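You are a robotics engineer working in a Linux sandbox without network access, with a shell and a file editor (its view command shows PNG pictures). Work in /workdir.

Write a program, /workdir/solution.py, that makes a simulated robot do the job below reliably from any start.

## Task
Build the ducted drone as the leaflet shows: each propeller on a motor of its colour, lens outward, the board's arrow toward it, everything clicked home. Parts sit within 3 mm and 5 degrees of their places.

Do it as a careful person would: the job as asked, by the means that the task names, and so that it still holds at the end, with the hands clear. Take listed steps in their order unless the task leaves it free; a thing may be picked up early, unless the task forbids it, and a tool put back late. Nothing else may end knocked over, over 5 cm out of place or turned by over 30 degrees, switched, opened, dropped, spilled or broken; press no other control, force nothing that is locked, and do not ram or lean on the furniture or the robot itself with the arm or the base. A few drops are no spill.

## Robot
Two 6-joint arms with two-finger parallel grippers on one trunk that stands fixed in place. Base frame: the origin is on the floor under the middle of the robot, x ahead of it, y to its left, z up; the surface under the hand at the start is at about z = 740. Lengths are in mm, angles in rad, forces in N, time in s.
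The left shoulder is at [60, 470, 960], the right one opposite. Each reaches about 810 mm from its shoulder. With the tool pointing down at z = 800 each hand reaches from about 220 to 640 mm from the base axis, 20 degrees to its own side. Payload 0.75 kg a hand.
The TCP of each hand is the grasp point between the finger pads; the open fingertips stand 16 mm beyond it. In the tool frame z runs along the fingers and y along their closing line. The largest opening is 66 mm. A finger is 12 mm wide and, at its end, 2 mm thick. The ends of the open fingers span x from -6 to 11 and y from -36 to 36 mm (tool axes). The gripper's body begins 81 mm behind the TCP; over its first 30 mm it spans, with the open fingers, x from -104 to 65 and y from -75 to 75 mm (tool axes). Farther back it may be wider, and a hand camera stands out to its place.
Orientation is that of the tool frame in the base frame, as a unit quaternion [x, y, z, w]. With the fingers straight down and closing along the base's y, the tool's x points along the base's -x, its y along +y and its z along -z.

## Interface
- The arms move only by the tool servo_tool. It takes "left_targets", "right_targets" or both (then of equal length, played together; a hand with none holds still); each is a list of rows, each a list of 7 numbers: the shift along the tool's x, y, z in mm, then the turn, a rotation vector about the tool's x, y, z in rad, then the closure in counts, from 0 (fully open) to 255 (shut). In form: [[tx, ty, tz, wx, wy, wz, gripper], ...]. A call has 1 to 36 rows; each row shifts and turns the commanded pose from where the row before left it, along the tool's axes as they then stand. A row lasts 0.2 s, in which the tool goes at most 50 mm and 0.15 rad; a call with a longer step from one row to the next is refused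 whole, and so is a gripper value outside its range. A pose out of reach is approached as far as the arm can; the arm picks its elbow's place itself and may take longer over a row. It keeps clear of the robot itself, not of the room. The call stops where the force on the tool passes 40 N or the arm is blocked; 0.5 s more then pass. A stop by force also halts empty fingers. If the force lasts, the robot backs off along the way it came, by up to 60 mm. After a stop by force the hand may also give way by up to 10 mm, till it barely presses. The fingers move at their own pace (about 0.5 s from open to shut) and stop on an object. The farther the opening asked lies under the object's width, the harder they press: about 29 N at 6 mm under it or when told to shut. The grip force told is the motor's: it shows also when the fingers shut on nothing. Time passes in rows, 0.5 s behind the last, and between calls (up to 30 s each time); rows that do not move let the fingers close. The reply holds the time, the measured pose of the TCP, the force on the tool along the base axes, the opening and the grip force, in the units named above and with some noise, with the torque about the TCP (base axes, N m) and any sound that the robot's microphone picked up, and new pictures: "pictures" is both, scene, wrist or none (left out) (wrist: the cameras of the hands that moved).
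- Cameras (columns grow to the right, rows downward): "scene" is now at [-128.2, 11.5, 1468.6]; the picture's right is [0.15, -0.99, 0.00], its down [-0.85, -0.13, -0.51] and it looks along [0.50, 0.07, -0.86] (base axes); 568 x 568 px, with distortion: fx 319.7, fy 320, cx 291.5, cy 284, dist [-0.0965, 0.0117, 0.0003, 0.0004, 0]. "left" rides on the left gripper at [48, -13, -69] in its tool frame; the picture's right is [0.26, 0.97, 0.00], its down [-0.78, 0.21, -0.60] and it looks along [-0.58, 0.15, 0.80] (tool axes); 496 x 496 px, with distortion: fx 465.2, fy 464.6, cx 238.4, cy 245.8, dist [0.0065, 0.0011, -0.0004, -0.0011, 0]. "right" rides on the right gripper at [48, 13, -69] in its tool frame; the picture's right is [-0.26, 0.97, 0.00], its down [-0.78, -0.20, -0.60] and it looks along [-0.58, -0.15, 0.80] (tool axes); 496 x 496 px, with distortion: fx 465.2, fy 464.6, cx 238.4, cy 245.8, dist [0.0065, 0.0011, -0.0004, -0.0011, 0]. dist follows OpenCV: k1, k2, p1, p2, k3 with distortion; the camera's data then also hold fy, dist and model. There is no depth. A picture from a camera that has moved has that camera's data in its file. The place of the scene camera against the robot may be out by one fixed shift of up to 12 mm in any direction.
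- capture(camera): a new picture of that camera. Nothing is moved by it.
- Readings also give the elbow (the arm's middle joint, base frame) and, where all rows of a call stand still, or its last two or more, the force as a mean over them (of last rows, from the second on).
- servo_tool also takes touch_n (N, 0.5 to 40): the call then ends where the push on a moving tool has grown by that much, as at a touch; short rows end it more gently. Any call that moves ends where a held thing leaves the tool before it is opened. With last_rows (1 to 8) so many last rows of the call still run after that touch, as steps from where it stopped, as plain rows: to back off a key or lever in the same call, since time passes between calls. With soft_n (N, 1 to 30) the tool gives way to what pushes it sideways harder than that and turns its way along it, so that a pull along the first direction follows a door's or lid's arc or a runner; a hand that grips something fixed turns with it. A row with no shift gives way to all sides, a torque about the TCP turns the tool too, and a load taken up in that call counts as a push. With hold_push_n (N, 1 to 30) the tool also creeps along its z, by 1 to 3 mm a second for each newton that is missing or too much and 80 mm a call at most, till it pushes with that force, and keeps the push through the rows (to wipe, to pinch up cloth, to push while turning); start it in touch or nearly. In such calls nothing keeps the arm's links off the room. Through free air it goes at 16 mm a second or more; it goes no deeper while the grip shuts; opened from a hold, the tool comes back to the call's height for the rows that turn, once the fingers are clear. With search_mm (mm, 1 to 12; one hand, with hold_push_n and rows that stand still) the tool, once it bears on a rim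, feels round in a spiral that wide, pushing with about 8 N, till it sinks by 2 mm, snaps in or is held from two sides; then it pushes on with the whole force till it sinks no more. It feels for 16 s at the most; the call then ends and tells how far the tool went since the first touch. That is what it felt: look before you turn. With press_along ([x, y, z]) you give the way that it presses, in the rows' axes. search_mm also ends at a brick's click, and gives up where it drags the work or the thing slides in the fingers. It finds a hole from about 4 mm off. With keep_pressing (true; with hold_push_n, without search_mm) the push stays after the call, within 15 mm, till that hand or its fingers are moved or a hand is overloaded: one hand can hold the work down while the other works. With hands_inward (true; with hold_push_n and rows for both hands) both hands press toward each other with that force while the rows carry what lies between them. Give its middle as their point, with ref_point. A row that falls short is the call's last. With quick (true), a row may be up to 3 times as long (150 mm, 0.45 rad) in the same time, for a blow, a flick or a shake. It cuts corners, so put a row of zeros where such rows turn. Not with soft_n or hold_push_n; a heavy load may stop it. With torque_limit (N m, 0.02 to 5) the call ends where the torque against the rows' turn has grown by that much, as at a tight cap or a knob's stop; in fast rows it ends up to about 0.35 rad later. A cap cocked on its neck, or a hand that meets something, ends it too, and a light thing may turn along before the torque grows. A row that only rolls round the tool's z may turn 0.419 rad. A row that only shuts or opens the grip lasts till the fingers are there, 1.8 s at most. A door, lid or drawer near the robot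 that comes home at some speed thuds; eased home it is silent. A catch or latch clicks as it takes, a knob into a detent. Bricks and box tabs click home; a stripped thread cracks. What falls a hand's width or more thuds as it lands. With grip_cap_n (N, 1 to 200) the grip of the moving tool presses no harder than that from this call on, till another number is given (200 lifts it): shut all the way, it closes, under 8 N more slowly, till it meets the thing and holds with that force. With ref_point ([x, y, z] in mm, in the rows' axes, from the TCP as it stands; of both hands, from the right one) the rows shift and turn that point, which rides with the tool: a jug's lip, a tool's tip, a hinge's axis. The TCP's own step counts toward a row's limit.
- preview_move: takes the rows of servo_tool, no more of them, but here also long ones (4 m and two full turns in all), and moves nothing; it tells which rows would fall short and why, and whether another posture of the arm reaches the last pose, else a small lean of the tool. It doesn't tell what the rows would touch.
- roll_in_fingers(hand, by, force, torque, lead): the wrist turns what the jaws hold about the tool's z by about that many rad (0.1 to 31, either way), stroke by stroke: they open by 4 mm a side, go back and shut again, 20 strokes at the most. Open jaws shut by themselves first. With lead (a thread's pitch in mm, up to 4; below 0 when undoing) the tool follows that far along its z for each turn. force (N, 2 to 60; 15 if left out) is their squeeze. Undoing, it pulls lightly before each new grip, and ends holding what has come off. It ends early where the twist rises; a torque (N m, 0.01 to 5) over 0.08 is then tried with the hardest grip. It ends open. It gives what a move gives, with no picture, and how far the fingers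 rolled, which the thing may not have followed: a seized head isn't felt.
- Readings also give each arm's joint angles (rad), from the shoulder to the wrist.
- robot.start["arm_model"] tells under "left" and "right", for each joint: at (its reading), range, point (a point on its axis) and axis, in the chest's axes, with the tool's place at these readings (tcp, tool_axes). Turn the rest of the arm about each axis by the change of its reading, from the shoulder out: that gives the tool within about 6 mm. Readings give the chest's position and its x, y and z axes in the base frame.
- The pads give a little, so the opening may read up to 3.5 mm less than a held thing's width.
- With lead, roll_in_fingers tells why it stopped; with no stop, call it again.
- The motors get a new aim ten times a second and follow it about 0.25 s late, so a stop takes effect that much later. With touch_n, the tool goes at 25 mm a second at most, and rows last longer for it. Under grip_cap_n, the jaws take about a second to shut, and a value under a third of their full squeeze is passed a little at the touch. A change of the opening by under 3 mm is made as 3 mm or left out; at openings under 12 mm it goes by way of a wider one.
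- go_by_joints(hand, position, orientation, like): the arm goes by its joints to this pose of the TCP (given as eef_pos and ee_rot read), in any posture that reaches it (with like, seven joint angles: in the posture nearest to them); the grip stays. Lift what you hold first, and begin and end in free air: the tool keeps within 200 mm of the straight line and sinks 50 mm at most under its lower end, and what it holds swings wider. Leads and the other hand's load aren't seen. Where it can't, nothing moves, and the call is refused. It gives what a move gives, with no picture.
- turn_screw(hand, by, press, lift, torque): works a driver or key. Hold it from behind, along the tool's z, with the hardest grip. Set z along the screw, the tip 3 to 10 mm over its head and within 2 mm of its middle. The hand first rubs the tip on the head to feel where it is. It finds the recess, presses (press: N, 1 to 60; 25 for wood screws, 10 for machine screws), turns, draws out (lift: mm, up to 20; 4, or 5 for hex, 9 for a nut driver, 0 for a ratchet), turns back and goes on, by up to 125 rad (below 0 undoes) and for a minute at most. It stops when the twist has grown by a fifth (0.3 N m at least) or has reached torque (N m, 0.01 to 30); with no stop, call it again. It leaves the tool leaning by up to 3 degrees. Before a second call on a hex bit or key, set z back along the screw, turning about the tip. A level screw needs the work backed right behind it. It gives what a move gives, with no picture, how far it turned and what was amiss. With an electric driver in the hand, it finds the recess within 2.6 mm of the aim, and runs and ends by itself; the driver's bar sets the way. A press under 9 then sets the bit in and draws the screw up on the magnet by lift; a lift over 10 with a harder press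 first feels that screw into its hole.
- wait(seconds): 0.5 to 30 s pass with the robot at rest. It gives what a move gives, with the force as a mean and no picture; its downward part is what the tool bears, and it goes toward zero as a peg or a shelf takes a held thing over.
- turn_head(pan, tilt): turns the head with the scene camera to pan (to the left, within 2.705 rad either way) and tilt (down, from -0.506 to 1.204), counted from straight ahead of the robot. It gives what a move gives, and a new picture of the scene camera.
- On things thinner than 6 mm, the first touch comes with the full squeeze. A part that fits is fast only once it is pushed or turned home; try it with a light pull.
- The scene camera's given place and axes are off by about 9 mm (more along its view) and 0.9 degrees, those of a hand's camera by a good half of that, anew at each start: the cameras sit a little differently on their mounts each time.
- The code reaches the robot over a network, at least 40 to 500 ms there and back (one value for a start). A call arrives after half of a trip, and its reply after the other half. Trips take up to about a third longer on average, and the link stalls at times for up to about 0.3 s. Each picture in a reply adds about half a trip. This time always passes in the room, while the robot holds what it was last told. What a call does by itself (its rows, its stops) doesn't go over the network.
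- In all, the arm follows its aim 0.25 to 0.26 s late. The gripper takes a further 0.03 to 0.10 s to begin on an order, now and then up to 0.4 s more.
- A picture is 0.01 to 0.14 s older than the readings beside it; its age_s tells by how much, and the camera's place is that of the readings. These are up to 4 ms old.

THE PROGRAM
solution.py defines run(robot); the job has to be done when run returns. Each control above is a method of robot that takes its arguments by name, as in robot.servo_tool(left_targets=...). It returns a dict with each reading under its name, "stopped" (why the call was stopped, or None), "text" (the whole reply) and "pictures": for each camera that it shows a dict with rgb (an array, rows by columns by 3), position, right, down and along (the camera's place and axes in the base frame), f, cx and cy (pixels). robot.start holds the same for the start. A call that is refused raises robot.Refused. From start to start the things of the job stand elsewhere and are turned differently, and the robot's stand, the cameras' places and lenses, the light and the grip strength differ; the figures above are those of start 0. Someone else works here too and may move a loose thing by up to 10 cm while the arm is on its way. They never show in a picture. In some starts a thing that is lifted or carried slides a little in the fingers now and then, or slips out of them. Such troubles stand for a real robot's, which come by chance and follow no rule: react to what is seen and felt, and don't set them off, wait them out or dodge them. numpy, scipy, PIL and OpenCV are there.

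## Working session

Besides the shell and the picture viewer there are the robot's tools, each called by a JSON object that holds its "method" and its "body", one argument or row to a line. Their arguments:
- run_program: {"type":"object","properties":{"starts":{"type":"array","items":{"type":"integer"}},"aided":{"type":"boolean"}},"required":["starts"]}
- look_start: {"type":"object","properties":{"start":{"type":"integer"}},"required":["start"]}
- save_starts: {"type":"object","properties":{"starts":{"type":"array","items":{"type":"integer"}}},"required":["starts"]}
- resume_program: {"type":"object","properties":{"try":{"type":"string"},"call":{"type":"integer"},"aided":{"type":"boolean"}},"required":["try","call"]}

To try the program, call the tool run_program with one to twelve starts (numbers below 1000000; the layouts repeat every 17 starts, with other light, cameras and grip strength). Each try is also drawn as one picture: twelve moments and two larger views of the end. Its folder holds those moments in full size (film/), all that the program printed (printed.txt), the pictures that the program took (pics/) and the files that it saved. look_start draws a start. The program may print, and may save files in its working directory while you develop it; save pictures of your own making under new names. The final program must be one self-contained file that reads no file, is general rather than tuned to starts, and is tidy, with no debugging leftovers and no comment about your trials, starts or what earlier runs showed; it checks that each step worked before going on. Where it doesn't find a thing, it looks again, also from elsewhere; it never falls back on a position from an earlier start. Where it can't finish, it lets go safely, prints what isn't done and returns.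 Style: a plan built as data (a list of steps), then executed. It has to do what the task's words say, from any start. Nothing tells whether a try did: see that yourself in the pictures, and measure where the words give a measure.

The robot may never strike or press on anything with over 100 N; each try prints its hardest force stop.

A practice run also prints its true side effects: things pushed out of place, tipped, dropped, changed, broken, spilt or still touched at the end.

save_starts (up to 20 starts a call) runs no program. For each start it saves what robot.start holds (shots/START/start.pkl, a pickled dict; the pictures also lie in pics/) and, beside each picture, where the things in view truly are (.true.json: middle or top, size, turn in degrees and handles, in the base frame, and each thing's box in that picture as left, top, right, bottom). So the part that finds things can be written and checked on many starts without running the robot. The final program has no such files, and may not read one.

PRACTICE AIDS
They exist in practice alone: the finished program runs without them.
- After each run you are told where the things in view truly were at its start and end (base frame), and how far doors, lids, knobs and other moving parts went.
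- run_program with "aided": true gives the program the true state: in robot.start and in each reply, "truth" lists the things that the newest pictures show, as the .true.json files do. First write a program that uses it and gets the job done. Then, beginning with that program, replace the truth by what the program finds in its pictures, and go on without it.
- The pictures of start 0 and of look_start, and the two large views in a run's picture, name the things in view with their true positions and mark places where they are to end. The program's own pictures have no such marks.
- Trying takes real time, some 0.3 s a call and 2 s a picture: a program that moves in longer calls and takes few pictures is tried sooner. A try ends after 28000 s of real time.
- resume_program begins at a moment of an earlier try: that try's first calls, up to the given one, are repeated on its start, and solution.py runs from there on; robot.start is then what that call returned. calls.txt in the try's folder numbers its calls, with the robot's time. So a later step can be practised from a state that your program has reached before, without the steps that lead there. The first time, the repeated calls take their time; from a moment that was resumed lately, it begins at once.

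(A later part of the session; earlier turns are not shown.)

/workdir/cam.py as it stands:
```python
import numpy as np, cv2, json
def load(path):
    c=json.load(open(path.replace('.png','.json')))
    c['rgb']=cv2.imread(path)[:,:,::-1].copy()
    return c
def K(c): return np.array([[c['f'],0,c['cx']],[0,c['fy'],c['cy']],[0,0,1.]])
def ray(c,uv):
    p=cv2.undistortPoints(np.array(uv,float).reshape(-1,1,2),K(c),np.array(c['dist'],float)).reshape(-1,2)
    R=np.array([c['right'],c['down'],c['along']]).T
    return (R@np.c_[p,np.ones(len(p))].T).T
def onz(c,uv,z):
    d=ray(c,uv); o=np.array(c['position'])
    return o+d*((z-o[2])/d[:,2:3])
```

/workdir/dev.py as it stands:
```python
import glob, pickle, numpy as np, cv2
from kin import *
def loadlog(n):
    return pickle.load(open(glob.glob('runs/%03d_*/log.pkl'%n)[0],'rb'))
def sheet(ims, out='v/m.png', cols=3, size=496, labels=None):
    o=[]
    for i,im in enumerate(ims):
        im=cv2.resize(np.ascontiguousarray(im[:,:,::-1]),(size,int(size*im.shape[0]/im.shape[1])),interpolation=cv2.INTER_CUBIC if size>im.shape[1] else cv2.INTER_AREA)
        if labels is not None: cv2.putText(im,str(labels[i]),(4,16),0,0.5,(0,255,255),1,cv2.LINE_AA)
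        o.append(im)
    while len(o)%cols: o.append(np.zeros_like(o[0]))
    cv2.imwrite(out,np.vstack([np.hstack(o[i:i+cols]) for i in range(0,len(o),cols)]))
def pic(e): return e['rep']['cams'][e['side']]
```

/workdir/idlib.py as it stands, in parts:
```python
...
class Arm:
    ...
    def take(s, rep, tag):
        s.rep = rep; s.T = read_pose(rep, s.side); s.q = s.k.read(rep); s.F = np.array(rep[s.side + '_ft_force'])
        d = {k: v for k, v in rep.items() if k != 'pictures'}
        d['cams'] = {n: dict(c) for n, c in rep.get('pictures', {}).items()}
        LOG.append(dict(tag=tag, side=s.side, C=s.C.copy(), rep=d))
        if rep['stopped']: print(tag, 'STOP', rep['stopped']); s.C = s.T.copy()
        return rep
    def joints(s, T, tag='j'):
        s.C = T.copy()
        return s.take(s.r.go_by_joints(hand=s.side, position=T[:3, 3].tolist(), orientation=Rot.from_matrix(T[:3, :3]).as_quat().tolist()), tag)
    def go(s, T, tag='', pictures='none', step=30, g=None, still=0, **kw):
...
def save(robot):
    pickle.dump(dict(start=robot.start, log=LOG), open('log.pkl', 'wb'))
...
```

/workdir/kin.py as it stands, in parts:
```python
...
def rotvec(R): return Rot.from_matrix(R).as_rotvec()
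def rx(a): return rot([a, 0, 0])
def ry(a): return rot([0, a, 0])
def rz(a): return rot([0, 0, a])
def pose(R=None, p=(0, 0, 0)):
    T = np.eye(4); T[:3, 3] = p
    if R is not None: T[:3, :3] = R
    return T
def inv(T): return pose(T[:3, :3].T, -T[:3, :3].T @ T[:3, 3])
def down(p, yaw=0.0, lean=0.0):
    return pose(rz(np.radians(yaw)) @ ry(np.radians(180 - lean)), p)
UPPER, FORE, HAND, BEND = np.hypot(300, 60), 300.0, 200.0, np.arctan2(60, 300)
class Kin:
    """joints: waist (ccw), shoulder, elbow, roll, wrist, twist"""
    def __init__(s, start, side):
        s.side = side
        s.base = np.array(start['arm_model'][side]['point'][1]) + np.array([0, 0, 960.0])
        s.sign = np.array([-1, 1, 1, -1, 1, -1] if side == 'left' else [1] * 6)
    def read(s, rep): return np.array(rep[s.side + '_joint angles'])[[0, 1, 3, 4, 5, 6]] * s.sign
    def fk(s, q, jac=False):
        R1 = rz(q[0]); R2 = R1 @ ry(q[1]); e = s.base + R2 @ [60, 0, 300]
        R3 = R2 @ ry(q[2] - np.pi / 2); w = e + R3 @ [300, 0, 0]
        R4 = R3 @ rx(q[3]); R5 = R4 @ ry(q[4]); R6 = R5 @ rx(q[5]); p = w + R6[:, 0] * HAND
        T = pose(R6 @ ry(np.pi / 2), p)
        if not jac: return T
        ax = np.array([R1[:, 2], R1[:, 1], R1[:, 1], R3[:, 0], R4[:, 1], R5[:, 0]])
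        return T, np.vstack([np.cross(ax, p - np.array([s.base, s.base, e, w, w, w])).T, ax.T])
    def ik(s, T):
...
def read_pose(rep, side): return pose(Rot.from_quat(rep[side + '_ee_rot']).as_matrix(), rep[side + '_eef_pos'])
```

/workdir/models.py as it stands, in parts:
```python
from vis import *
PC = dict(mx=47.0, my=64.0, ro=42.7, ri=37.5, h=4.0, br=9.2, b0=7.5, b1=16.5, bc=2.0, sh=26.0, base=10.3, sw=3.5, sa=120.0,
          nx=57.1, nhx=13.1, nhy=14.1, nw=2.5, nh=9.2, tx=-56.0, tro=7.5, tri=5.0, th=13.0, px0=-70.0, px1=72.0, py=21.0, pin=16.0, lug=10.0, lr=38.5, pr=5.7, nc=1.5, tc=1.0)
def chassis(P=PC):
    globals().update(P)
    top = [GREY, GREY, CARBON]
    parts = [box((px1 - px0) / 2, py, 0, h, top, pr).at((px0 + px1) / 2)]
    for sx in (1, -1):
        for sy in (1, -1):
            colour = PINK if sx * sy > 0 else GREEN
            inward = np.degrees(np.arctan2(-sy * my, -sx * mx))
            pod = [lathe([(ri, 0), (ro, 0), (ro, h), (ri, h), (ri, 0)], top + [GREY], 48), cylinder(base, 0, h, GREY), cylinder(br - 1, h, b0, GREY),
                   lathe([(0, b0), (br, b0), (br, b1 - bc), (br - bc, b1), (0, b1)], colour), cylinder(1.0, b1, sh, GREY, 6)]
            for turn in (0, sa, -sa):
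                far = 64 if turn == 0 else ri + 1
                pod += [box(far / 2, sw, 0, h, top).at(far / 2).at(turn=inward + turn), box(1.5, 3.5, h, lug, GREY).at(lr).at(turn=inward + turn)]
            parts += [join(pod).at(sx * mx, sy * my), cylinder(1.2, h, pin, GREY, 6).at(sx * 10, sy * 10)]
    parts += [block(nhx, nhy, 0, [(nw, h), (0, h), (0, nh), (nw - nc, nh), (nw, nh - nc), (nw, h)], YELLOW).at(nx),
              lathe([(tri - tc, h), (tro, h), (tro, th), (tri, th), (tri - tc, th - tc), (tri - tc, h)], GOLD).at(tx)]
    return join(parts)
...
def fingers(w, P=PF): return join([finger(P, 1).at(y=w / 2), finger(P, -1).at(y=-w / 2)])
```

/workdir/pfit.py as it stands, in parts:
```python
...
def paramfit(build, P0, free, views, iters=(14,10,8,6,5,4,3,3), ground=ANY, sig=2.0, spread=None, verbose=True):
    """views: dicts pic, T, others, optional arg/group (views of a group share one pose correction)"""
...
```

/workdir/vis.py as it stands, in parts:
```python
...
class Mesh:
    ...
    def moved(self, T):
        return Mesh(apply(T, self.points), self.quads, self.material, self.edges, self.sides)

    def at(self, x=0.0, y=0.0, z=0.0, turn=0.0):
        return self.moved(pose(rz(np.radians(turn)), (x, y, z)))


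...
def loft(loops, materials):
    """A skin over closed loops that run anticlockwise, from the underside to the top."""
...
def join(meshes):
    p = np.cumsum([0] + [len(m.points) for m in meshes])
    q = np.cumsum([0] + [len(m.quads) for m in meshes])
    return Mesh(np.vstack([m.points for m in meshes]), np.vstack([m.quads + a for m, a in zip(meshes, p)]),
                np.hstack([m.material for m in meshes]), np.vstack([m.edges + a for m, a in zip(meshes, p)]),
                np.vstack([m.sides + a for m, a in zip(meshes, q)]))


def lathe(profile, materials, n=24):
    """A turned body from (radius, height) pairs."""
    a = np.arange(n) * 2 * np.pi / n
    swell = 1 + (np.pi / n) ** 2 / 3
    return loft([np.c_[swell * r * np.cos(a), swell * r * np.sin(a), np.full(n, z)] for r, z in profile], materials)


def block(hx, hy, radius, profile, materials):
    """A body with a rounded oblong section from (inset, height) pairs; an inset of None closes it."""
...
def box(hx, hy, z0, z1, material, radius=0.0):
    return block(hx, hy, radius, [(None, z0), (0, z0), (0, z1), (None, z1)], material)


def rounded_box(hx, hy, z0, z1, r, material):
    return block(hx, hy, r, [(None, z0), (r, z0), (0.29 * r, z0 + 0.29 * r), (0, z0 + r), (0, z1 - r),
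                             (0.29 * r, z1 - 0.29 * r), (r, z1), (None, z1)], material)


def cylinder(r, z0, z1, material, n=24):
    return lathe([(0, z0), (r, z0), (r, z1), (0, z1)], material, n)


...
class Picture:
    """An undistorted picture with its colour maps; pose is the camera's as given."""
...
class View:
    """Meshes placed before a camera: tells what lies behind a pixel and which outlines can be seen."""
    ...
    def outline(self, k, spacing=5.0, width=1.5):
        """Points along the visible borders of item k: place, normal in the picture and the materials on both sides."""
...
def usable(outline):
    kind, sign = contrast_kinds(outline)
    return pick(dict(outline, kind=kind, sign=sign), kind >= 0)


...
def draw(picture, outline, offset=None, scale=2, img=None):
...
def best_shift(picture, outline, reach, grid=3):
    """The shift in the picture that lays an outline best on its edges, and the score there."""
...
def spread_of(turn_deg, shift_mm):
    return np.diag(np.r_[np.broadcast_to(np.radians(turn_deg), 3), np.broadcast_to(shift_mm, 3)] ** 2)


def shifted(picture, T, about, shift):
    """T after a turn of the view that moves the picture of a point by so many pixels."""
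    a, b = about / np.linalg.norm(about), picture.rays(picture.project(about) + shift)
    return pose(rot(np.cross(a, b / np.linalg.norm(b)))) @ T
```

```bash
cd /workdir; sed -i 's/np.hypot(300, 60), 300.0, 200.0, np.arctan2(60, 300)/np.hypot(300, 59.55), 300.0, 199.7, np.arctan2(59.55, 300)/; s/R2 @ \[60, 0, 300\]/R2 @ [59.55, 0, 300]/' kin.py
python3 - <<'EOF'
from kin import *
for i in (0,3,9):
  d=pickle.load(open(f'shots/{i}/start.pkl','rb'))
  for side in ('left','right'):
    k=Kin(d,side); m=d['arm_model'][side]; q=np.array(m['at'])[[0,1,3,4,5,6]]*k.sign
    T=k.fk(q); print(side, T[:3,3]-[0,0,960]-m['tcp'], np.abs(T[:3,:3].T-m['tool_axes']).max(), end='; ')
s=open('models.py').read()
s=s.replace(s[s.index('PC = dict'):s.index('def chassis')],'''PC = dict(mx=47.0, my=64.0, ro=42.85, ri=37.4, h=4.0, br=9.2, b0=7.6, b1=16.7, bc=2.0, sh=26.0, base=10.3, sw=3.55, sa=120.0,
          nx=57.0, nhx=13.1, nhy=14.1, nw=2.5, nh=9.2, tx=-56.0, tro=7.5, tri=5.8, th=13.0, px0=-70.0, px1=72.0, py=21.0, pin=16.0, lug=10.0, lr=38.5, pr=6.0, nc=1.4, tc=1.1)
''')
s+='''
def patch(points, z, material):
    p = np.c_[np.array(points, float), np.full(len(points), z)]
    return loft([p, np.tile(p.mean(0), (len(p), 1))], material)
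PB = dict(gx=10.0, gy=10.0, gr=3.2, gh=7.0, gi=1.5, gc=0.5, pz=3.6, cz=5.0, at=4.6, ab=0.5, aw=3.5, ae=-4.5, asw=1.3)
def board(P=PB):
    globals().update(P)
    parts = [box(14.5, 14.5, pz - 1.6, pz, GREY, 2.5), box(5.5, 5.5, pz, cz, DARK),
             patch([(at, 0), (ab, aw), (ab, -aw)], cz + 0.1, WHITE), patch([(ab + .1, asw), (ae, asw), (ae, -asw), (ab + .1, -asw)], cz + 0.1, WHITE)]
    parts += [lathe([(gi, 0), (gr, 0), (gr, gh - gc), (gr - gc, gh), (gi, gh), (0, gh)], [RED, RED, RED, RED, DARK], 16).at(sx * gx, sy * gy) for sx in (1, -1) for sy in (1, -1)]
    return join(parts)
PK = dict(kx=10.0, ky=11.0, kz=26.0, kr=2.0, lz=16.0, lrad=6.5, ll=8.0)
def camera(P=PK):
    globals().update(P)
    return join([rounded_box(kx, ky, 0, kz, kr, YELLOW), cylinder(lrad, 0, ll, DARK).moved(pose(ry(np.pi / 2), (kx, 0, lz)))])
PA = dict(ax=29.0, ay=15.0, az=24.0, ar=2.0, cap=2.0)
def battery(P=PA):
    globals().update(P)
    m = block(az / 2, ay, ar, [(None, -ax), (1, -ax), (0, -ax + 1), (0, -ax + cap), (0, ax - cap), (0, ax - 1), (1, ax), (None, ax)], [DARK, DARK, DARK, RED, DARK, DARK, DARK])
    return m.moved(pose(ry(np.pi / 2), (0, 0, az / 2)))
PT = dict(pr_=4.2, pl=12.0, sr=2.0, h0=35.0, hr=8.0, hl=55.0, hc=1.5, pc=0.8)
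def antenna(P=PT):
    globals().update(P)
    return join([lathe([(0, 0), (pr_ - pc, 0), (pr_, pc), (pr_, pl), (0, pl)], GOLD, 16), cylinder(sr, pl, h0, DARK, 10), lathe([(0, h0), (hr - hc, h0), (hr, h0 + hc), (hr, hl - hc), (hr - hc, hl), (0, hl)], PURPLE)])
PD = dict(dro=43.0, dri=40.5, dh=24.0, dro2=43.0, dri2=40.5)
def duct(P=PD):
    globals().update(P)
    return lathe([(dri2, 0), (dro2, 0), (dro, dh), (dri, dh), (dri2, 0)], BLUE, 64)
PP = dict(ur=5.5, uh=9.0, hole=1.2, bz=4.5, pitch=20.0, pitch2=20.0, w0=1.5, w1=4.5, w2=6.0, w3=5.8, w4=4.0, w5=2.2, bl=37.5, bt=0.6, sweep=0.0)
def propeller(P=PP, colour=PINK, hand=1):
    globals().update(P)
    loops = []
    for r, w in zip((ur - 1, ur - 1, 11, 18, 25, 32, bl - 2, bl), (0, w0, w1, w2, w3, w4, w5, 0)):
        a = hand * np.radians(pitch + (pitch2 - pitch) * r / 37); t = bt if w else 0
        loops.append([(r, y * np.cos(a) - z * np.sin(a) + hand * sweep * r / 37, bz + y * np.sin(a) + z * np.cos(a)) for y, z in ((w, 0), (0, t), (-w, 0), (0, -t))])
    blade = loft(loops, colour)
    return join([lathe([(0, 0), (ur, 0), (ur, uh), (hole, uh), (0, uh)], [colour] * 3 + [DARK]), blade, blade.at(turn=180)])
PY = dict(cx=38.0, cy=19.0, ch=20.0, cr=2.0, wx=32.1, wy=18.1, wh=26.0, ww=2.5, wo=0.0, qx=18.0, qhx=2.2, qhy=4.5, vx=5.5, vw=1.2, v0=7.0, v1=15.0, vo=0.0, qo=0.0)
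def canopy(P=PY):
    globals().update(P)
    parts = [block(cx, cy, cr, [(None, 0), (0, 0), (0, ch - 1), (1, ch), (None, ch)], WHITE), block(wx, wy, 0, [(ww, ch), (0, ch), (0, wh), (ww - 1.4, wh), (ww, wh - 1.4), (ww, ch)], WHITE).at(wo)]
    vent = patch([(vw, v0), (vw, v1), (-vw, v1), (-vw, v0)], cy + 0.1, DARK).moved(pose(rx(np.pi / 2)))
    for turn in (0, 180):
        parts += [patch([(qhx, qhy), (-qhx, qhy), (-qhx, -qhy), (qhx, -qhy)], ch + 0.2, GOLD).at(qx).at(turn=turn).at(qo)] + [vent.at(i * vx).at(turn=turn).at(vo) for i in range(-3, 4)]
    return join(parts)
'''
open('models.py','w').write(s)
EOF
cat > t7.py <<'EOF'
from pfit import *
import sys
L=loadlog(5)['log']; rad=np.radians
def W(x,y,z,yaw,off=(0,0,0)): return pose(rz(rad(yaw)),(x,y,z))@pose(None,off)
cam1=W(410,-188,745,38,(-4,0,0)); cam2=W(406,-149,745,43,(-4,0,0))
ant=W(388,-32,747,11)@pose(ry(rad(85)))@pose(None,(0,0,-27.5))
S=dict(board=(board,PB,[(i,W(416,-102,753,-188)) for i in (40,41,43,44,46,55,63,88)],'gy gr gi gc at ab aw ae asw cz pz',DARK),
 camera=(camera,PK,[(48,cam1),(49,cam1)]+[(i,cam2) for i in (51,53,55,57,88)],'kx kz kr lz lrad',DARK),
 battery=(battery,PA,[(i,W(499,-244,745,-2)) for i in (67,68,70,72,74,76)],'ax az ar cap',DARK),
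 antenna=(antenna,PT,[(i,ant) for i in (78,79,81,83,85,11,33)],'pr_ pl sr h0 hr hc pc',LIGHT),
 duct=(duct,PD,[(i,W(335,286,745,0)) for i in (34,35,37)],'dri dh dri2 dro2',DARK),
 prop=(propeller,PP,[(i,W(347,-102,753,-98)) for i in (87,88,90,92,94)],'ur hole bz pitch pitch2 w0 w1 w2 w3 w4 w5 sweep',DARK),
 canopy=(canopy,PY,[(i,W(481,-162,745,-96)) for i in (59,60,62,63,65,49,53)],'cy ch wx wy wh wo qx qhx qhy vx vw v0 v1 vo qo cr',DARK))
out=[]
for name in sys.argv[1:]:
    build,P0,items,free,ground=S[name]; views=[]; M=build(P0)
    for i,w in items:
        e=L[i]; P=Picture(pic(e)); F=(fingers(62),inv(P.pose)@read_pose(e['rep'],e['side'])); best=None
        for dy in range(-9,10,3):
            T0=inv(P.pose)@pose(None,w[:3,3])@pose(rz(rad(dy)))@pose(w[:3,:3]); o=usable(View(P,[(M,T0),F],ground).outline(0,3))
            if len(o['kind'])<8: continue
            about=o['points'].mean(0); sh,sc=best_shift(P,o,66)
            if best is None or sc>best[0]: best=(sc,shifted(P,T0,about,sh),dy)
        if best: views.append(dict(i=i,pic=P,T=best[1],others=[F],dy=best[2]))
    print(name,[v['dy'] for v in views]); P=paramfit(build,P0,free.split(),views,(12,10,8,6,5,4,3,3),ground,spread=spread_of(3,6))
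    for v in views[:4]:
        im=draw(v['pic'],v['o'],v['off'],3); c=np.clip(v['o']['pixels'].mean(0).astype(int),140,356)*3; out.append(im[c[1]-420:c[1]+420,c[0]-420:c[0]+420])
    print(np.array([np.r_[(v['pic'].pose@v['T'])[:3,3],np.degrees((v['pic'].pose@v['T'])[:2,2])] for v in views]).T)
sheet(out,cols=4,size=480)
EOF
python3 t7.py board camera prop canopy
```

```text
left [-0.11  0.04  0.12] 0.000773026152806184; right [-0.1  -0.02 -0.  ] 0.0009739152116081898; left [-0.03  0.   -0.01] 0.0008669383376567448; right [-0.1   0.    0.04] 0.000843443462723404; left [-0.08  0.01  0.05] 0.00091165624824644; right [-0.07  0.07 -0.02] 0.0009475208804218226; board [0, 0, 3, 3, 3, 9, 0, 6]
gy=10.14(0.29), gr=3.13(0.16), gi=1.50(2.00), gc=0.50(2.00), at=4.60(2.00), ab=0.50(2.00), aw=3.50(2.00), ae=-4.50(2.00), asw=1.30(2.00), cz=5.00(2.00), pz=4.93(0.45)
share [0.47 0.27 0.62 0.48 0.52 0.5  0.58 0.77] med 0.1773032816501903
[[ 417.71  416.06  407.98  423.81  422.39  418.35  420.46  417.65]
 [-102.03  -97.44 -101.12 -104.59  -99.87 -104.75 -107.77  -92.09]
 [ 753.91  754.89  748.1   752.06  753.07  748.37  745.97  757.6 ]
 [  -1.8    -0.87    0.76   -2.68   -2.94   -0.31   -2.26   -1.69]
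 [   1.07   -1.15    0.74    1.91    1.63    1.32    3.15   -0.34]]
camera [3, 3, 0, -6, 6, 9, 0]
kx=10.01(0.08), kz=26.29(0.27), kr=1.82(0.22), lz=15.71(0.52), lrad=6.79(0.32)
share [0.98 1.   1.   1.   1.   1.   1.  ] med 0.10047360764453157
[[ 407.78  406.09  409.19  391.56  407.47  406.37  408.49]
 [-192.14 -186.06 -159.9  -151.54 -155.48 -151.32 -144.42]
 [ 745.29  747.39  743.79  736.96  742.08  743.56  751.31]
 [  -1.69   -1.75   -2.49   -1.05   -1.91   -1.76   -2.47]
 [   1.62    1.58    4.12    3.07    3.1     2.      1.64]]
prop [0, -9, 3, 3, 0]
ur=5.47(0.11), hole=1.02(0.18), bz=7.90(0.20), pitch=18.26(1.77), pitch2=18.75(1.82), w0=2.50(0.19), w1=4.57(0.13), w2=5.63(0.13), w3=4.85(0.14), w4=3.05(0.22), w5=1.19(0.37), sweep=0.18(0.77)
share [0.74 0.42 0.7  0.7  0.57] med 0.5069021378125306
[[ 349.69  350.09  354.31  354.49  352.75]
 [-103.27  -97.39 -108.52 -103.17  -99.47]
 [ 752.16  753.96  759.48  749.61  750.67]
 [  -1.87   -0.15   -6.36   -4.13   -3.08]
 [   2.6     3.2     5.15    2.33   -0.7 ]]
canopy [3, 3, 3, 3, 0, 6, 3]
cy=19.20(0.13), ch=19.48(0.44), wx=32.18(0.16), wy=18.35(0.18), wh=26.13(0.34), wo=0.09(0.12), qx=18.00(2.00), qhx=2.20(2.00), qhy=4.50(2.00), vx=5.50(2.00), vw=1.20(2.00), v0=7.00(2.00), v1=15.00(2.00), vo=0.00(2.00), qo=0.00(2.00), cr=2.10(0.32)
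share [0.93 0.99 0.57 0.7  0.99 0.97 0.83] med 0.1156350585555367
[[ 483.55  480.49  473.45  488.65  486.87  478.12  470.3 ]
 [-167.09 -159.07 -154.54 -162.43 -161.41 -152.86 -157.53]
 [ 743.44  748.01  739.15  741.43  745.62  749.46  739.16]
 [  -1.53   -1.57    0.05   -6.2    -1.29   -1.32   -0.89]
 [   4.06    2.06    2.68    3.6     2.73    0.97    2.58]]
```

```bash
cd /workdir; python3 - <<'EOF'
s=open('models.py').read()
s=s.replace("return loft([p, np.tile(p.mean(0), (len(p), 1))], material)","middle = np.tile(p.mean(0), (len(p), 1))\n    return loft([middle, p, middle], material)")
s=s.replace("bz=4.5, pitch=20.0, pitch2=20.0, w0=1.5, w1=4.5, w2=6.0, w3=5.8, w4=4.0, w5=2.2","bz=6.0, pitch=18.0, pitch2=18.0, w0=2.5, w1=4.6, w2=5.6, w3=5.2, w4=3.6, w5=1.8").replace("hole=1.2","hole=1.05")
s=s.replace("parts = [box(14.5, 14.5, pz - 1.6, pz, GREY, 2.5)","parts = [box(14.5, 14.5, pz - 1.6, pz, GREY, 2.5)").replace("[RED, RED, RED, RED, DARK], 16","[RED, RED, RED, RED, GREY], 16").replace("pz=3.6, cz=5.0","pz=4.3, cz=5.5")
open('models.py','w').write(s)
EOF
python3 t7.py board prop canopy antenna | grep -v '^ *\['; cp v/m.png v/m1.png;  python3 t7.py battery duct | grep -v '^ *\['
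```

```text
board [0, 6, 0, 6, 3, 0, 0, 3]
gy=10.04(0.12), gr=3.05(0.06), gi=-0.76(0.58), gc=0.48(0.37), at=5.16(0.26), ab=-0.18(0.14), aw=4.50(0.25), ae=-4.50(2.00), asw=1.62(0.08), cz=5.55(0.33), pz=5.07(0.35)
share [0.61 0.49 0.68 0.64 0.62 0.62 0.67 0.67] med 0.13508960666696518
prop [0, 3, 6, 3, 0]
ur=5.48(0.11), hole=1.00(0.19), bz=7.91(0.20), pitch=16.71(1.78), pitch2=17.07(1.82), w0=2.52(0.19), w1=4.65(0.12), w2=5.55(0.12), w3=4.80(0.15), w4=3.04(0.22), w5=0.98(0.39), sweep=-0.80(0.76)
share [0.74 0.48 0.71 0.68 0.56] med 0.511803474758451
canopy [3, 3, 3, 3, 3, 6, 3]
cy=19.58(0.09), ch=18.60(0.19), wx=32.09(0.13), wy=18.52(0.11), wh=25.71(0.18), wo=-0.13(0.12), qx=19.99(0.05), qhx=2.48(0.04), qhy=5.38(0.09), vx=5.94(0.02), vw=1.17(0.04), v0=3.96(0.14), v1=17.75(0.18), vo=0.15(0.11), qo=0.00(0.08), cr=2.77(0.28)
share [0.87 0.84 0.72 0.66 0.91 0.8  0.78] med 0.19348575986583286
antenna [3, 3, 0, 0, 3, 9, 9]
pr_=3.81(0.06), pl=12.17(0.29), sr=2.18(0.04), h0=35.04(0.20), hr=7.62(0.07), hc=2.10(0.16), pc=0.96(0.43)
share [0.97 0.99 0.91 0.93 0.95 0.75 0.76] med 0.2137443410708997
battery [3, 3, 3, 0, 3, 3]
ax=28.83(1.42), az=23.49(0.47), ar=1.62(0.49), cap=2.17(1.42)
share [1.   1.   0.99 0.95 0.96 0.99] med 0.07669914592610313
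duct []
dri=40.50(2.00), dh=24.00(2.00), dri2=40.50(2.00), dro2=43.00(2.00)
share [] med nan
numpy/_core/fromnumeric.py:3860: RuntimeWarning: Mean of empty slice.
  return _methods._mean(a, axis=axis, dtype=dtype,
numpy/_core/_methods.py:144: RuntimeWarning: invalid value encountered in scalar divide
  ret = ret.dtype.type(ret / rcount)
```

```bash
cd /workdir; sed -i 's/W(335,286,745,0)/W(446,413,745,0)/' t7.py; python3 t7.py duct | grep -v '^ *\['; python3 -c "
import cv2; cv2.imwrite('v/m.png',cv2.resize(cv2.imread('v/m1.png')[:1440],None,fx=.85,fy=.85,interpolation=cv2.INTER_AREA))"
```

```text
duct [-3, 9, -9]
dri=39.83(0.12), dh=23.72(0.25), dri2=39.86(0.08), dro2=42.42(0.08)
share [1.   0.93 0.99] med 0.16881524859062147
```

View /workdir/v/m.png

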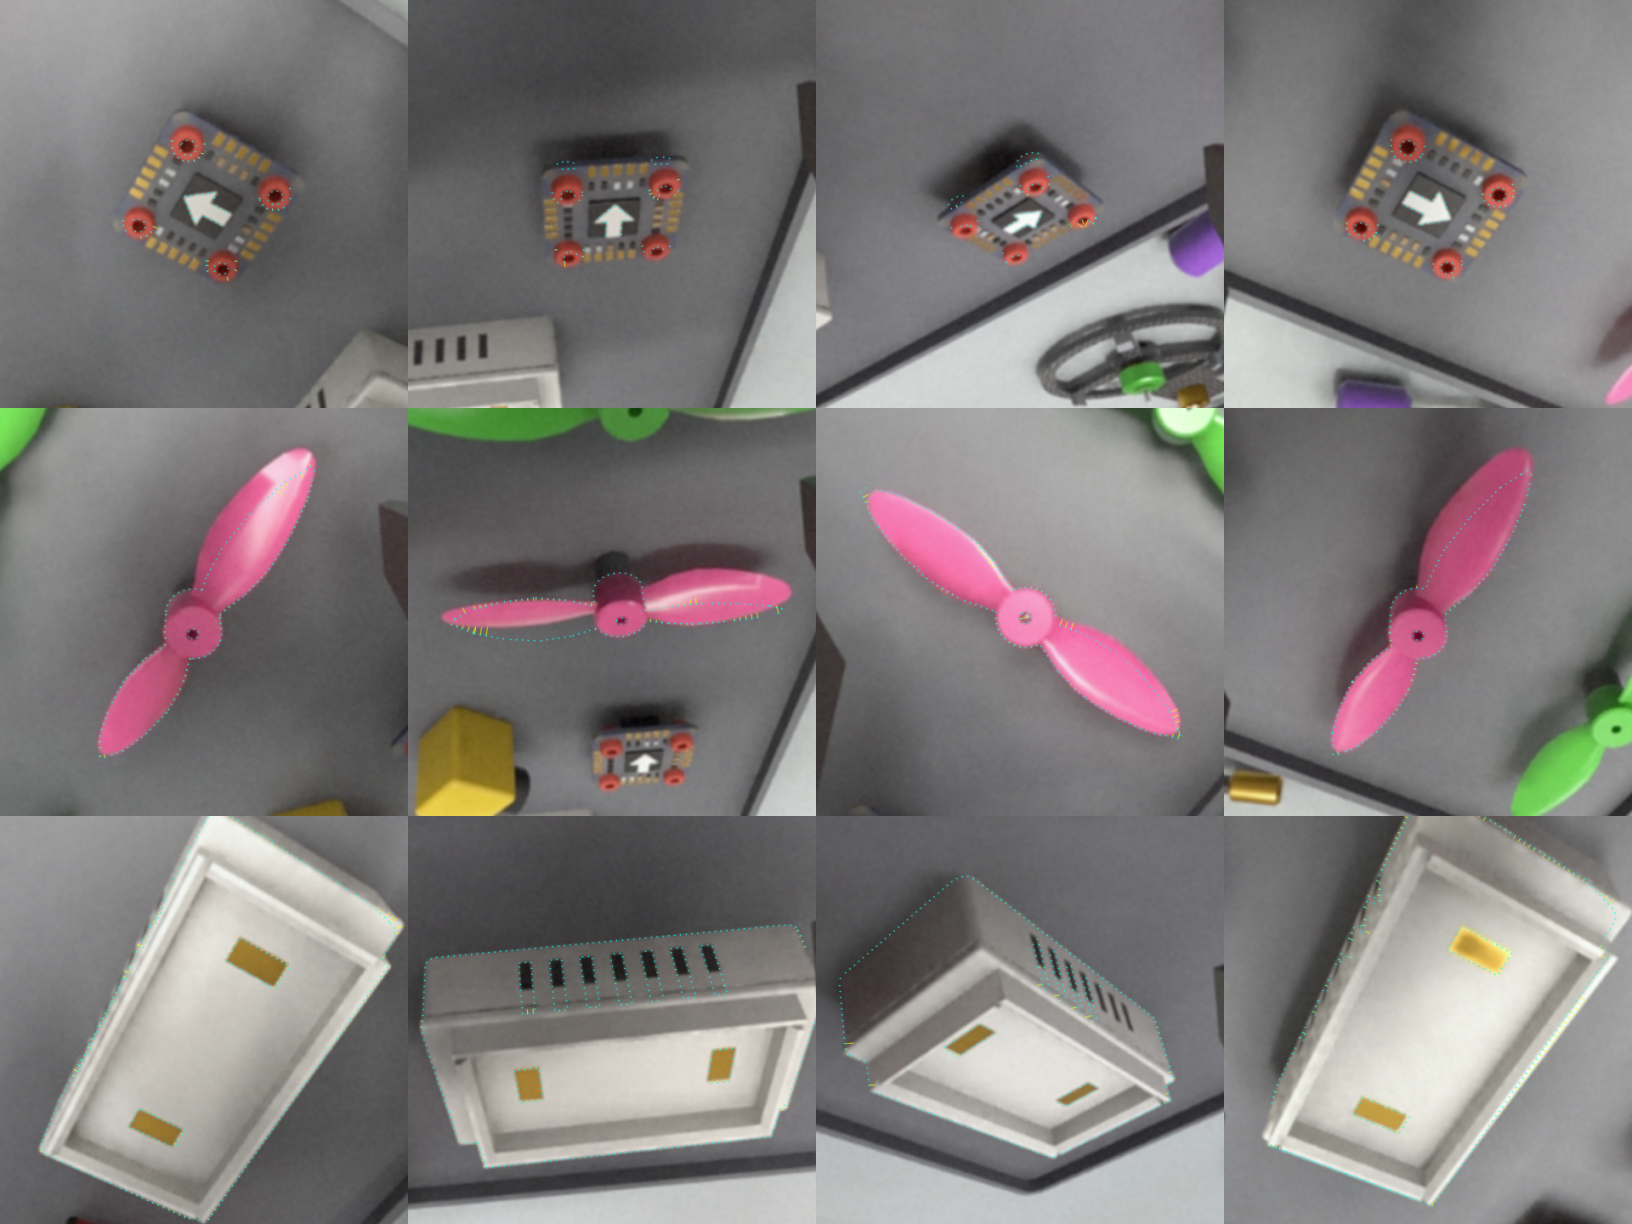

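```bash
cd /workdir; python3 - <<'EOF'
s=open('models.py').read()
s=s.replace("colour=PINK, hand=1","colour=PINK, hand=-1").replace("v0=7.0, v1=15.0","v0=4.0, v1=11.0").replace("vx=5.5","vx=6.0").replace("qx=18.0, qhx=2.2, qhy=4.5","qx=20.0, qhx=2.5, qhy=5.0").replace("ch=20.0","ch=19.0")
s=s.replace("lathe([(gi, 0), (gr, 0), (gr, gh - gc), (gr - gc, gh), (gi, gh), (0, gh)], [RED, RED, RED, RED, GREY], 16)","lathe([(0, pz), (gr, pz), (gr, gh - gc), (gr - gc, gh), (0, gh)], RED, 16)").replace("at=4.6, ab=0.5, aw=3.5, ae=-4.5, asw=1.3","at=5.0, ab=0.0, aw=4.2, ae=-5.0, asw=1.6")
s=s.replace("dro=43.0, dri=40.5, dh=24.0, dro2=43.0, dri2=40.5","dro=43.0, dri=40.0, dh=24.0, dro2=42.5, dri2=40.0").replace("bz=6.0","bz=5.0")
open('models.py','w').write(s)
EOF
sed -i "s/'gy gr gi gc at/'gy gr gc at/" t7.py; python3 t7.py board prop canopy | grep -v '^ *\['
python3 - <<'EOF'
from cam import *
import json
for s in range(17):
    c=load(f'shots/{s}/pics/000_scene.png'); g=c['rgb'].mean(2); out=[]
    R=np.array([c['right'],c['down'],c['along']])
    for y in (0,50,100):
        xs=np.arange(330,100,-2.); P=np.c_[xs,np.full(len(xs),y),np.full(len(xs),740.)]
        uv=cv2.projectPoints((P-c['position'])@R.T,np.zeros(3),np.zeros(3),K(c),np.array(c['dist'],float))[0].reshape(-1,2).round().astype(int)
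        v=g[np.clip(uv[:,1],0,567),uv[:,0]]; k=np.nonzero(v>0.6*v.max())[0][-1]; out.append(int(xs[k]))
    print(s,out,end='; ')
EOF
cat kin.py idlib.py > solution.py; cat >> solution.py <<'EOF'

def run(robot):
    R = Arm(robot, 'right')
    T0 = down([390, -10, 860], 55, 10)
    R.joints(down([380, -100, 900], 55, 10)); R.move(T0)
    qc = R.k.ik(R.C)
    for rep in range(2):
        for sgn in (1, -1):
            qc = qc + sgn * np.array([14, 45, -30, 16, 16, 20]) / 1000
            R.go(R.k.fk(qc), ('big', sgn))
            for i in range(3): R.take(robot.wait(seconds=0.5), ('wait', i))
            for i in range(12):
                qc = qc + sgn * np.array([1, 1, -1, 1, 1, 1]) * (0.001 if rep == 0 else 0.003)
                R.go(R.k.fk(qc), ('small', sgn))
    save(robot)
EOF
```

```text
board [3, 3, 3, 3, 3, 6, 0, 0]
gy=10.00(0.09), gr=3.04(0.04), gc=0.18(0.55), at=5.20(0.24), ab=-0.13(0.12), aw=4.49(0.24), ae=-5.17(0.24), asw=1.62(0.08), cz=5.75(0.49), pz=4.37(0.48)
share [0.99 1.   0.99 0.99 0.99 0.98 1.   0.98] med 0.14603766456013612
prop [3, 3, 3, 3, 6]
ur=5.32(0.06), hole=1.09(0.19), bz=4.64(0.14), pitch=20.42(1.42), pitch2=17.43(1.31), w0=2.71(0.16), w1=5.46(0.08), w2=6.74(0.09), w3=6.01(0.08), w4=4.43(0.10), w5=3.05(0.22), sweep=1.19(0.59)
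share [0.9  0.93 0.95 0.93 0.93] med 0.3758341150372785
canopy [3, 3, 3, 3, 3, 6, 3]
cy=18.91(0.08), ch=18.95(0.16), wx=32.05(0.10), wy=18.13(0.09), wh=26.20(0.16), wo=0.09(0.09), qx=19.95(0.05), qhx=2.48(0.04), qhy=4.97(0.06), vx=5.98(0.02), vw=1.18(0.04), v0=4.05(0.14), v1=11.92(0.16), vo=0.04(0.09), qo=0.07(0.07), cr=2.32(0.26)
share [0.95 1.   0.78 0.69 0.98 0.96 0.88] med 0.09082373332596153
0 [236, 234, 236]; 1 [224, 222, 224]; 2 [232, 234, 234]; 3 [278, 276, 278]; 4 [254, 254, 252]; 5 [246, 246, 246]; 6 [230, 230, 230]; 7 [296, 272, 274]; 8 [220, 218, 220]; 9 [258, 256, 256]; 10 [216, 218, 216]; 11 [278, 278, 278]; 12 [244, 244, 244]; 13 [242, 240, 240]; 14 [238, 236, 236]; 15 [246, 248, 246]; 16 [218, 216, 218]; 
```

{"method": "run_program", "body": {
  "starts": [4,12]
}}

```text
start 4: the program ran to its end; ended at 60 s after 66 calls; force stops 0; side effects: none; picture: runs/006_start4/film.png
truly, at the start (base frame, mm): ducted drone chassis middle [519.0, -21.0, 753.0], turned 26.0 degrees; flight board middle [441.0, -230.0, 756.0], turned -91.0 degrees; duct middle [361.0, 316.0, 757.0], turned 38.0 degrees; small green propeller middle [325.0, -238.0, 758.0], turned -91.0 degrees; duct middle [495.0, 318.0, 757.0], turned -89.0 degrees; small pink propeller middle [373.0, -239.0, 758.0], turned -91.0 degrees; duct middle [379.0, 197.0, 757.0], turned -89.0 degrees; small pink propeller middle [324.0, -342.0, 758.0], turned -91.0 degrees; duct middle [497.0, 200.0, 757.0], turned -89.0 degrees; small green propeller middle [372.0, -343.0, 758.0], turned -91.0 degrees; nose camera middle [478.0, -295.0, 758.0], turned -31.0 degrees; tail antenna middle [382.0, -411.0, 752.0], turned -72.0 degrees; canopy middle [641.0, -245.0,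 753.0], turned -173.0 degrees; clip-in battery middle [529.0, -275.0, 757.0], turned -1.0 degrees; small parts tray middle [437.0, -291.0, 749.0], turned -91.0 degrees; duct tray middle [437.0, 257.0, 745.0], turned -89.0 degrees
truly, at the end (base frame, mm): ducted drone chassis middle [519.0, -21.0, 753.0], turned 26.0 degrees; flight board middle [441.0, -230.0, 756.0], turned -91.0 degrees; duct middle [361.0, 316.0, 757.0], turned 38.0 degrees; small green propeller middle [325.0, -238.0, 758.0], turned -91.0 degrees; duct middle [495.0, 318.0, 757.0], turned -89.0 degrees; small pink propeller middle [373.0, -239.0, 758.0], turned -91.0 degrees; duct middle [379.0, 197.0, 757.0], turned -89.0 degrees; small pink propeller middle [324.0, -342.0, 758.0], turned -91.0 degrees; duct middle [497.0, 200.0, 757.0], turned -89.0 degrees; small green propeller middle [372.0, -343.0, 758.0], turned -91.0 degrees; nose camera middle [478.0, -295.0, 758.0], turned -31.0 degrees; tail antenna middle [382.0, -411.0, 752.0], turned -72.0 degrees; clip-in battery middle [529.0, -275.0, 757.0], turned -1.0 degrees; duct tray middle [437.0, 257.0, 745.0], turned -89.0 degrees; small parts tray middle [437.0, -291.0, 749.0], turned -91.0 degrees

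start 12: the program ran to its end; ended at 77 s after 66 calls; force stops 0; side effects: none; picture: runs/006_start12/film.png
truly, at the start (base frame, mm): ducted drone chassis middle [499.0, -38.0, 753.0], turned 180.0 degrees; flight board middle [454.0, -250.0, 756.0], turned -90.0 degrees; duct middle [367.0, 283.0, 757.0], turned -75.0 degrees; small green propeller middle [338.0, -260.0, 758.0], turned -90.0 degrees; duct middle [482.0, 313.0, 757.0], turned -75.0 degrees; small pink propeller middle [386.0, -260.0, 758.0], turned -90.0 degrees; duct middle [398.0, 169.0, 757.0], turned -75.0 degrees; small pink propeller middle [338.0, -364.0, 758.0], turned -90.0 degrees; duct middle [512.0, 199.0, 757.0], turned -75.0 degrees; small green propeller middle [386.0, -364.0, 758.0], turned -90.0 degrees; nose camera middle [502.0, -310.0, 758.0], turned -69.0 degrees; tail antenna middle [512.0, -437.0, 748.0], turned -97.0 degrees; canopy middle [537.0, -245.0, 758.0], turned 77.0 degrees; clip-in battery middle [660.0, -268.0, 752.0], turned -15.0 degrees; small parts tray middle [450.0, -312.0, 749.0], turned -90.0 degrees; duct tray middle [440.0, 241.0, 745.0], turned -75.0 degrees
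truly, at the end (base frame, mm): ducted drone chassis middle [499.0, -38.0, 753.0], turned 180.0 degrees; flight board middle [454.0, -250.0, 756.0], turned -90.0 degrees; duct middle [367.0, 283.0, 757.0], turned -75.0 degrees; small green propeller middle [338.0, -260.0, 758.0], turned -90.0 degrees; duct middle [482.0, 313.0, 757.0], turned -75.0 degrees; small pink propeller middle [386.0, -260.0, 758.0], turned -90.0 degrees; duct middle [398.0, 169.0, 757.0], turned -75.0 degrees; small pink propeller middle [338.0, -364.0, 758.0], turned -90.0 degrees; duct middle [512.0, 199.0, 757.0], turned -75.0 degrees; small green propeller middle [386.0, -364.0, 758.0], turned -90.0 degrees; nose camera middle [502.0, -310.0, 758.0], turned -69.0 degrees; canopy middle [537.0, -245.0, 758.0], turned 77.0 degrees; duct tray middle [440.0, 241.0, 745.0], turned -75.0 degrees; small parts tray middle [450.0, -312.0, 749.0], turned -90.0 degrees; ducted drone leaflet middle [840.0, -71.0, 873.0], turned -100.0 degrees
```

```bash
cd /workdir; cat > an2.py <<'EOF'
from dev import *
def fine(k,rep,side):
    q=k.read(rep); T=read_pose(rep,side); T0,J=k.fk(q,True)
    r=np.r_[(T[:3,3]-T0[:3,3])/0.08,rotvec(T[:3,:3]@T0[:3,:3].T)/0.001,np.zeros(6)]
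    A=np.vstack([J[:3]/0.08,J[3:]/0.001,np.eye(6)/0.0005]); return q+np.linalg.lstsq(A,r,rcond=None)[0]
if __name__=='__main__':
  D=loadlog(6); k=Kin(D['start'],'right'); L=D['log']; q0=fine(k,L[1]['rep'],'right'); print(q0)
  for e in L[2:50]: q=fine(k,e['rep'],'right'); print(e['tag'][0][0],np.round(1000*(q-q0),1),np.round(1000*(q-k.ik(e['C']))))
EOF
python3 an2.py
```

```text
[ 0.95  0.72  1.15 -0.    1.1  -0.01]
b [ 12.9  47.7 -41.   17.7  23.6  16.2] [-4. -2. 25.  1. -6. -7.]
w [ 13.3  50.1 -43.5  19.1  24.5  16.2] [-4.  0. 23.  3. -6. -7.]
w [ 13.5  50.5 -44.9  19.2  24.9  16.2] [-4.  0. 21.  3. -5. -7.]
w [ 13.6  50.9 -45.8  19.1  24.7  16.3] [-4.  1. 20.  3. -5. -7.]
s [ 13.7  51.8 -46.4  19.   24.8  17.9] [-5.  1. 21.  2. -6. -6.]
s [ 14.9  53.7 -47.8  19.2  25.2  18.1] [-4.  2. 20.  1. -7. -7.]
s [ 17.3  54.1 -48.6  19.5  26.2  21. ] [-3.  1. 21.  0. -7. -5.]
s [ 19.4  54.9 -48.8  19.7  26.   23.3] [-2.  1. 21. -1. -8. -4.]
s [ 19.7  63.9 -62.2  21.1  38.8  23.3] [-3.  9.  9. -0.  4. -5.]
s [ 20.2  64.  -62.   21.2  36.9  25. ] [-3.  8. 10. -1.  1. -4.]
s [ 21.8  64.5 -62.3  21.3  36.4  26.1] [-3.  7. 11. -2. -1. -4.]
s [ 24.8  64.5 -62.2  20.9  35.6  30. ] [-1.  6. 12. -4. -3. -1.]
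s [ 25.8  65.  -62.9  26.3  34.9  30.3] [-1.  6. 12.  1. -4. -2.]
s [ 25.3  65.9 -64.3  28.   35.7  30.1] [-2.  6. 12.  2. -4. -3.]
s [ 25.4  66.1 -64.4  28.1  35.5  30.1] [-3.  5. 13.  1. -6. -4.]
s [ 25.4  72.7 -69.7  28.1  42.5  30.1] [-4. 11.  8. -0.  0. -5.]
b [ 17.8  69.3 -52.2  18.1  33.5  16. ] [ 3. 52. -4.  6.  7.  1.]
w [ 16.8  65.8 -46.7  18.3  33.3  14.1] [ 1. 49.  1.  6.  7. -1.]
w [ 16.5  64.5 -44.9  18.2  31.9  14.1] [ 1. 47.  3.  6.  6. -1.]
w [ 16.3  64.2 -44.9  18.1  32.1  14. ] [ 1. 47.  3.  6.  6. -1.]
s [ 15.8  63.4 -44.6  18.3  31.7  13.9] [ 1. 47.  3.  7.  7.  0.]
s [ 15.6  62.5 -44.8   9.2  32.   14. ] [ 2. 47.  1. -1.  8.  1.]
s [ 15.   62.3 -44.9   9.2  28.7  13.9] [ 3. 48.  0. -0.  6.  2.]
s [ 12.5  61.3 -43.9  10.6  28.   10.9] [ 1. 48.  0.  2.  6.  0.]
s [ 11.8  61.3 -45.2  10.9  28.7  10.7] [ 1. 49. -2.  3.  8.  1.]
s [  9.8  60.8 -45.3  11.   28.7   7.1] [ 0. 50. -3.  5.  9. -2.]
s [  8.6  59.8 -45.   11.   28.6   6.9] [ 0. 50. -4.  6.  9. -1.]
s [  8.2  59.  -43.    2.1  24.9   7.1] [ 1. 50. -3. -2.  7.  0.]
s [  7.9  57.8 -41.5   2.2  24.2   7.4] [ 2. 50. -2. -1.  7.  2.]
s [  7.9  57.4 -41.5   2.5  24.3   7.4] [ 3. 50. -3.  0.  8.  2.]
s [  7.3  57.1 -41.1   2.3  24.7   7.3] [ 3. 51. -4.  1. 10.  3.]
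s [  5.8  55.4 -40.    2.1  24.    7. ] [ 2. 50. -4.  2. 10.  4.]
b [ 12.7  56.  -43.   13.6  23.5  18.1] [-5.  6. 23. -3. -7. -5.]
w [ 13.1  57.9 -53.2  14.2  29.3  18.2] [-4.  8. 13. -2. -1. -5.]
w [ 13.3  58.8 -55.2  14.3  29.8  18.2] [-4.  9. 11. -2. -0. -5.]
w [ 13.9  59.2 -56.3  14.5  30.5  18.3] [-3.  9. 10. -2.  0. -5.]
s [ 15.5  59.7 -56.9  21.   29.8  20.9] [-5.  7. 12.  2. -3. -5.]
s [ 18.8  60.7 -58.3  21.4  31.   21.2] [-5.  5. 14. -1. -5. -8.]
s [ 21.9  66.6 -66.3  23.2  42.4  23.3] [-4.  8.  9. -2.  3. -9.]
s [ 26.2  67.5 -66.5  26.6  42.6  26.6] [-3.  5. 12. -2.  0. -8.]
s [ 27.8  68.8 -67.2  27.8  42.8  27.8] [ -5.   4.  14.  -4.  -2. -10.]
s [ 30.5  69.9 -67.7  31.9  42.   37. ] [-5.  2. 16. -3. -6. -4.]
s [ 34.   77.2 -73.9  32.   50.6  40.1] [-4.  6. 13. -5. -1. -4.]
s [ 36.4  80.9 -76.6  37.   52.9  41.8] [-5.  7. 14. -3. -1. -5.]
s [ 39.6  83.5 -79.9  42.3  56.8  44.3] [-5.  6. 13. -1. -0. -6.]
s [ 44.1  84.9 -80.7  42.   56.3  47. ] [-3.  5. 15. -4. -4. -6.]
s [ 45.8  89.  -82.9  49.   57.9  47.4] [-5.  6. 16. -0. -5. -8.]
s [ 49.3  91.9 -84.6  53.1  58.2  50.8] [-4.  6. 18.  1. -8. -8.]
```

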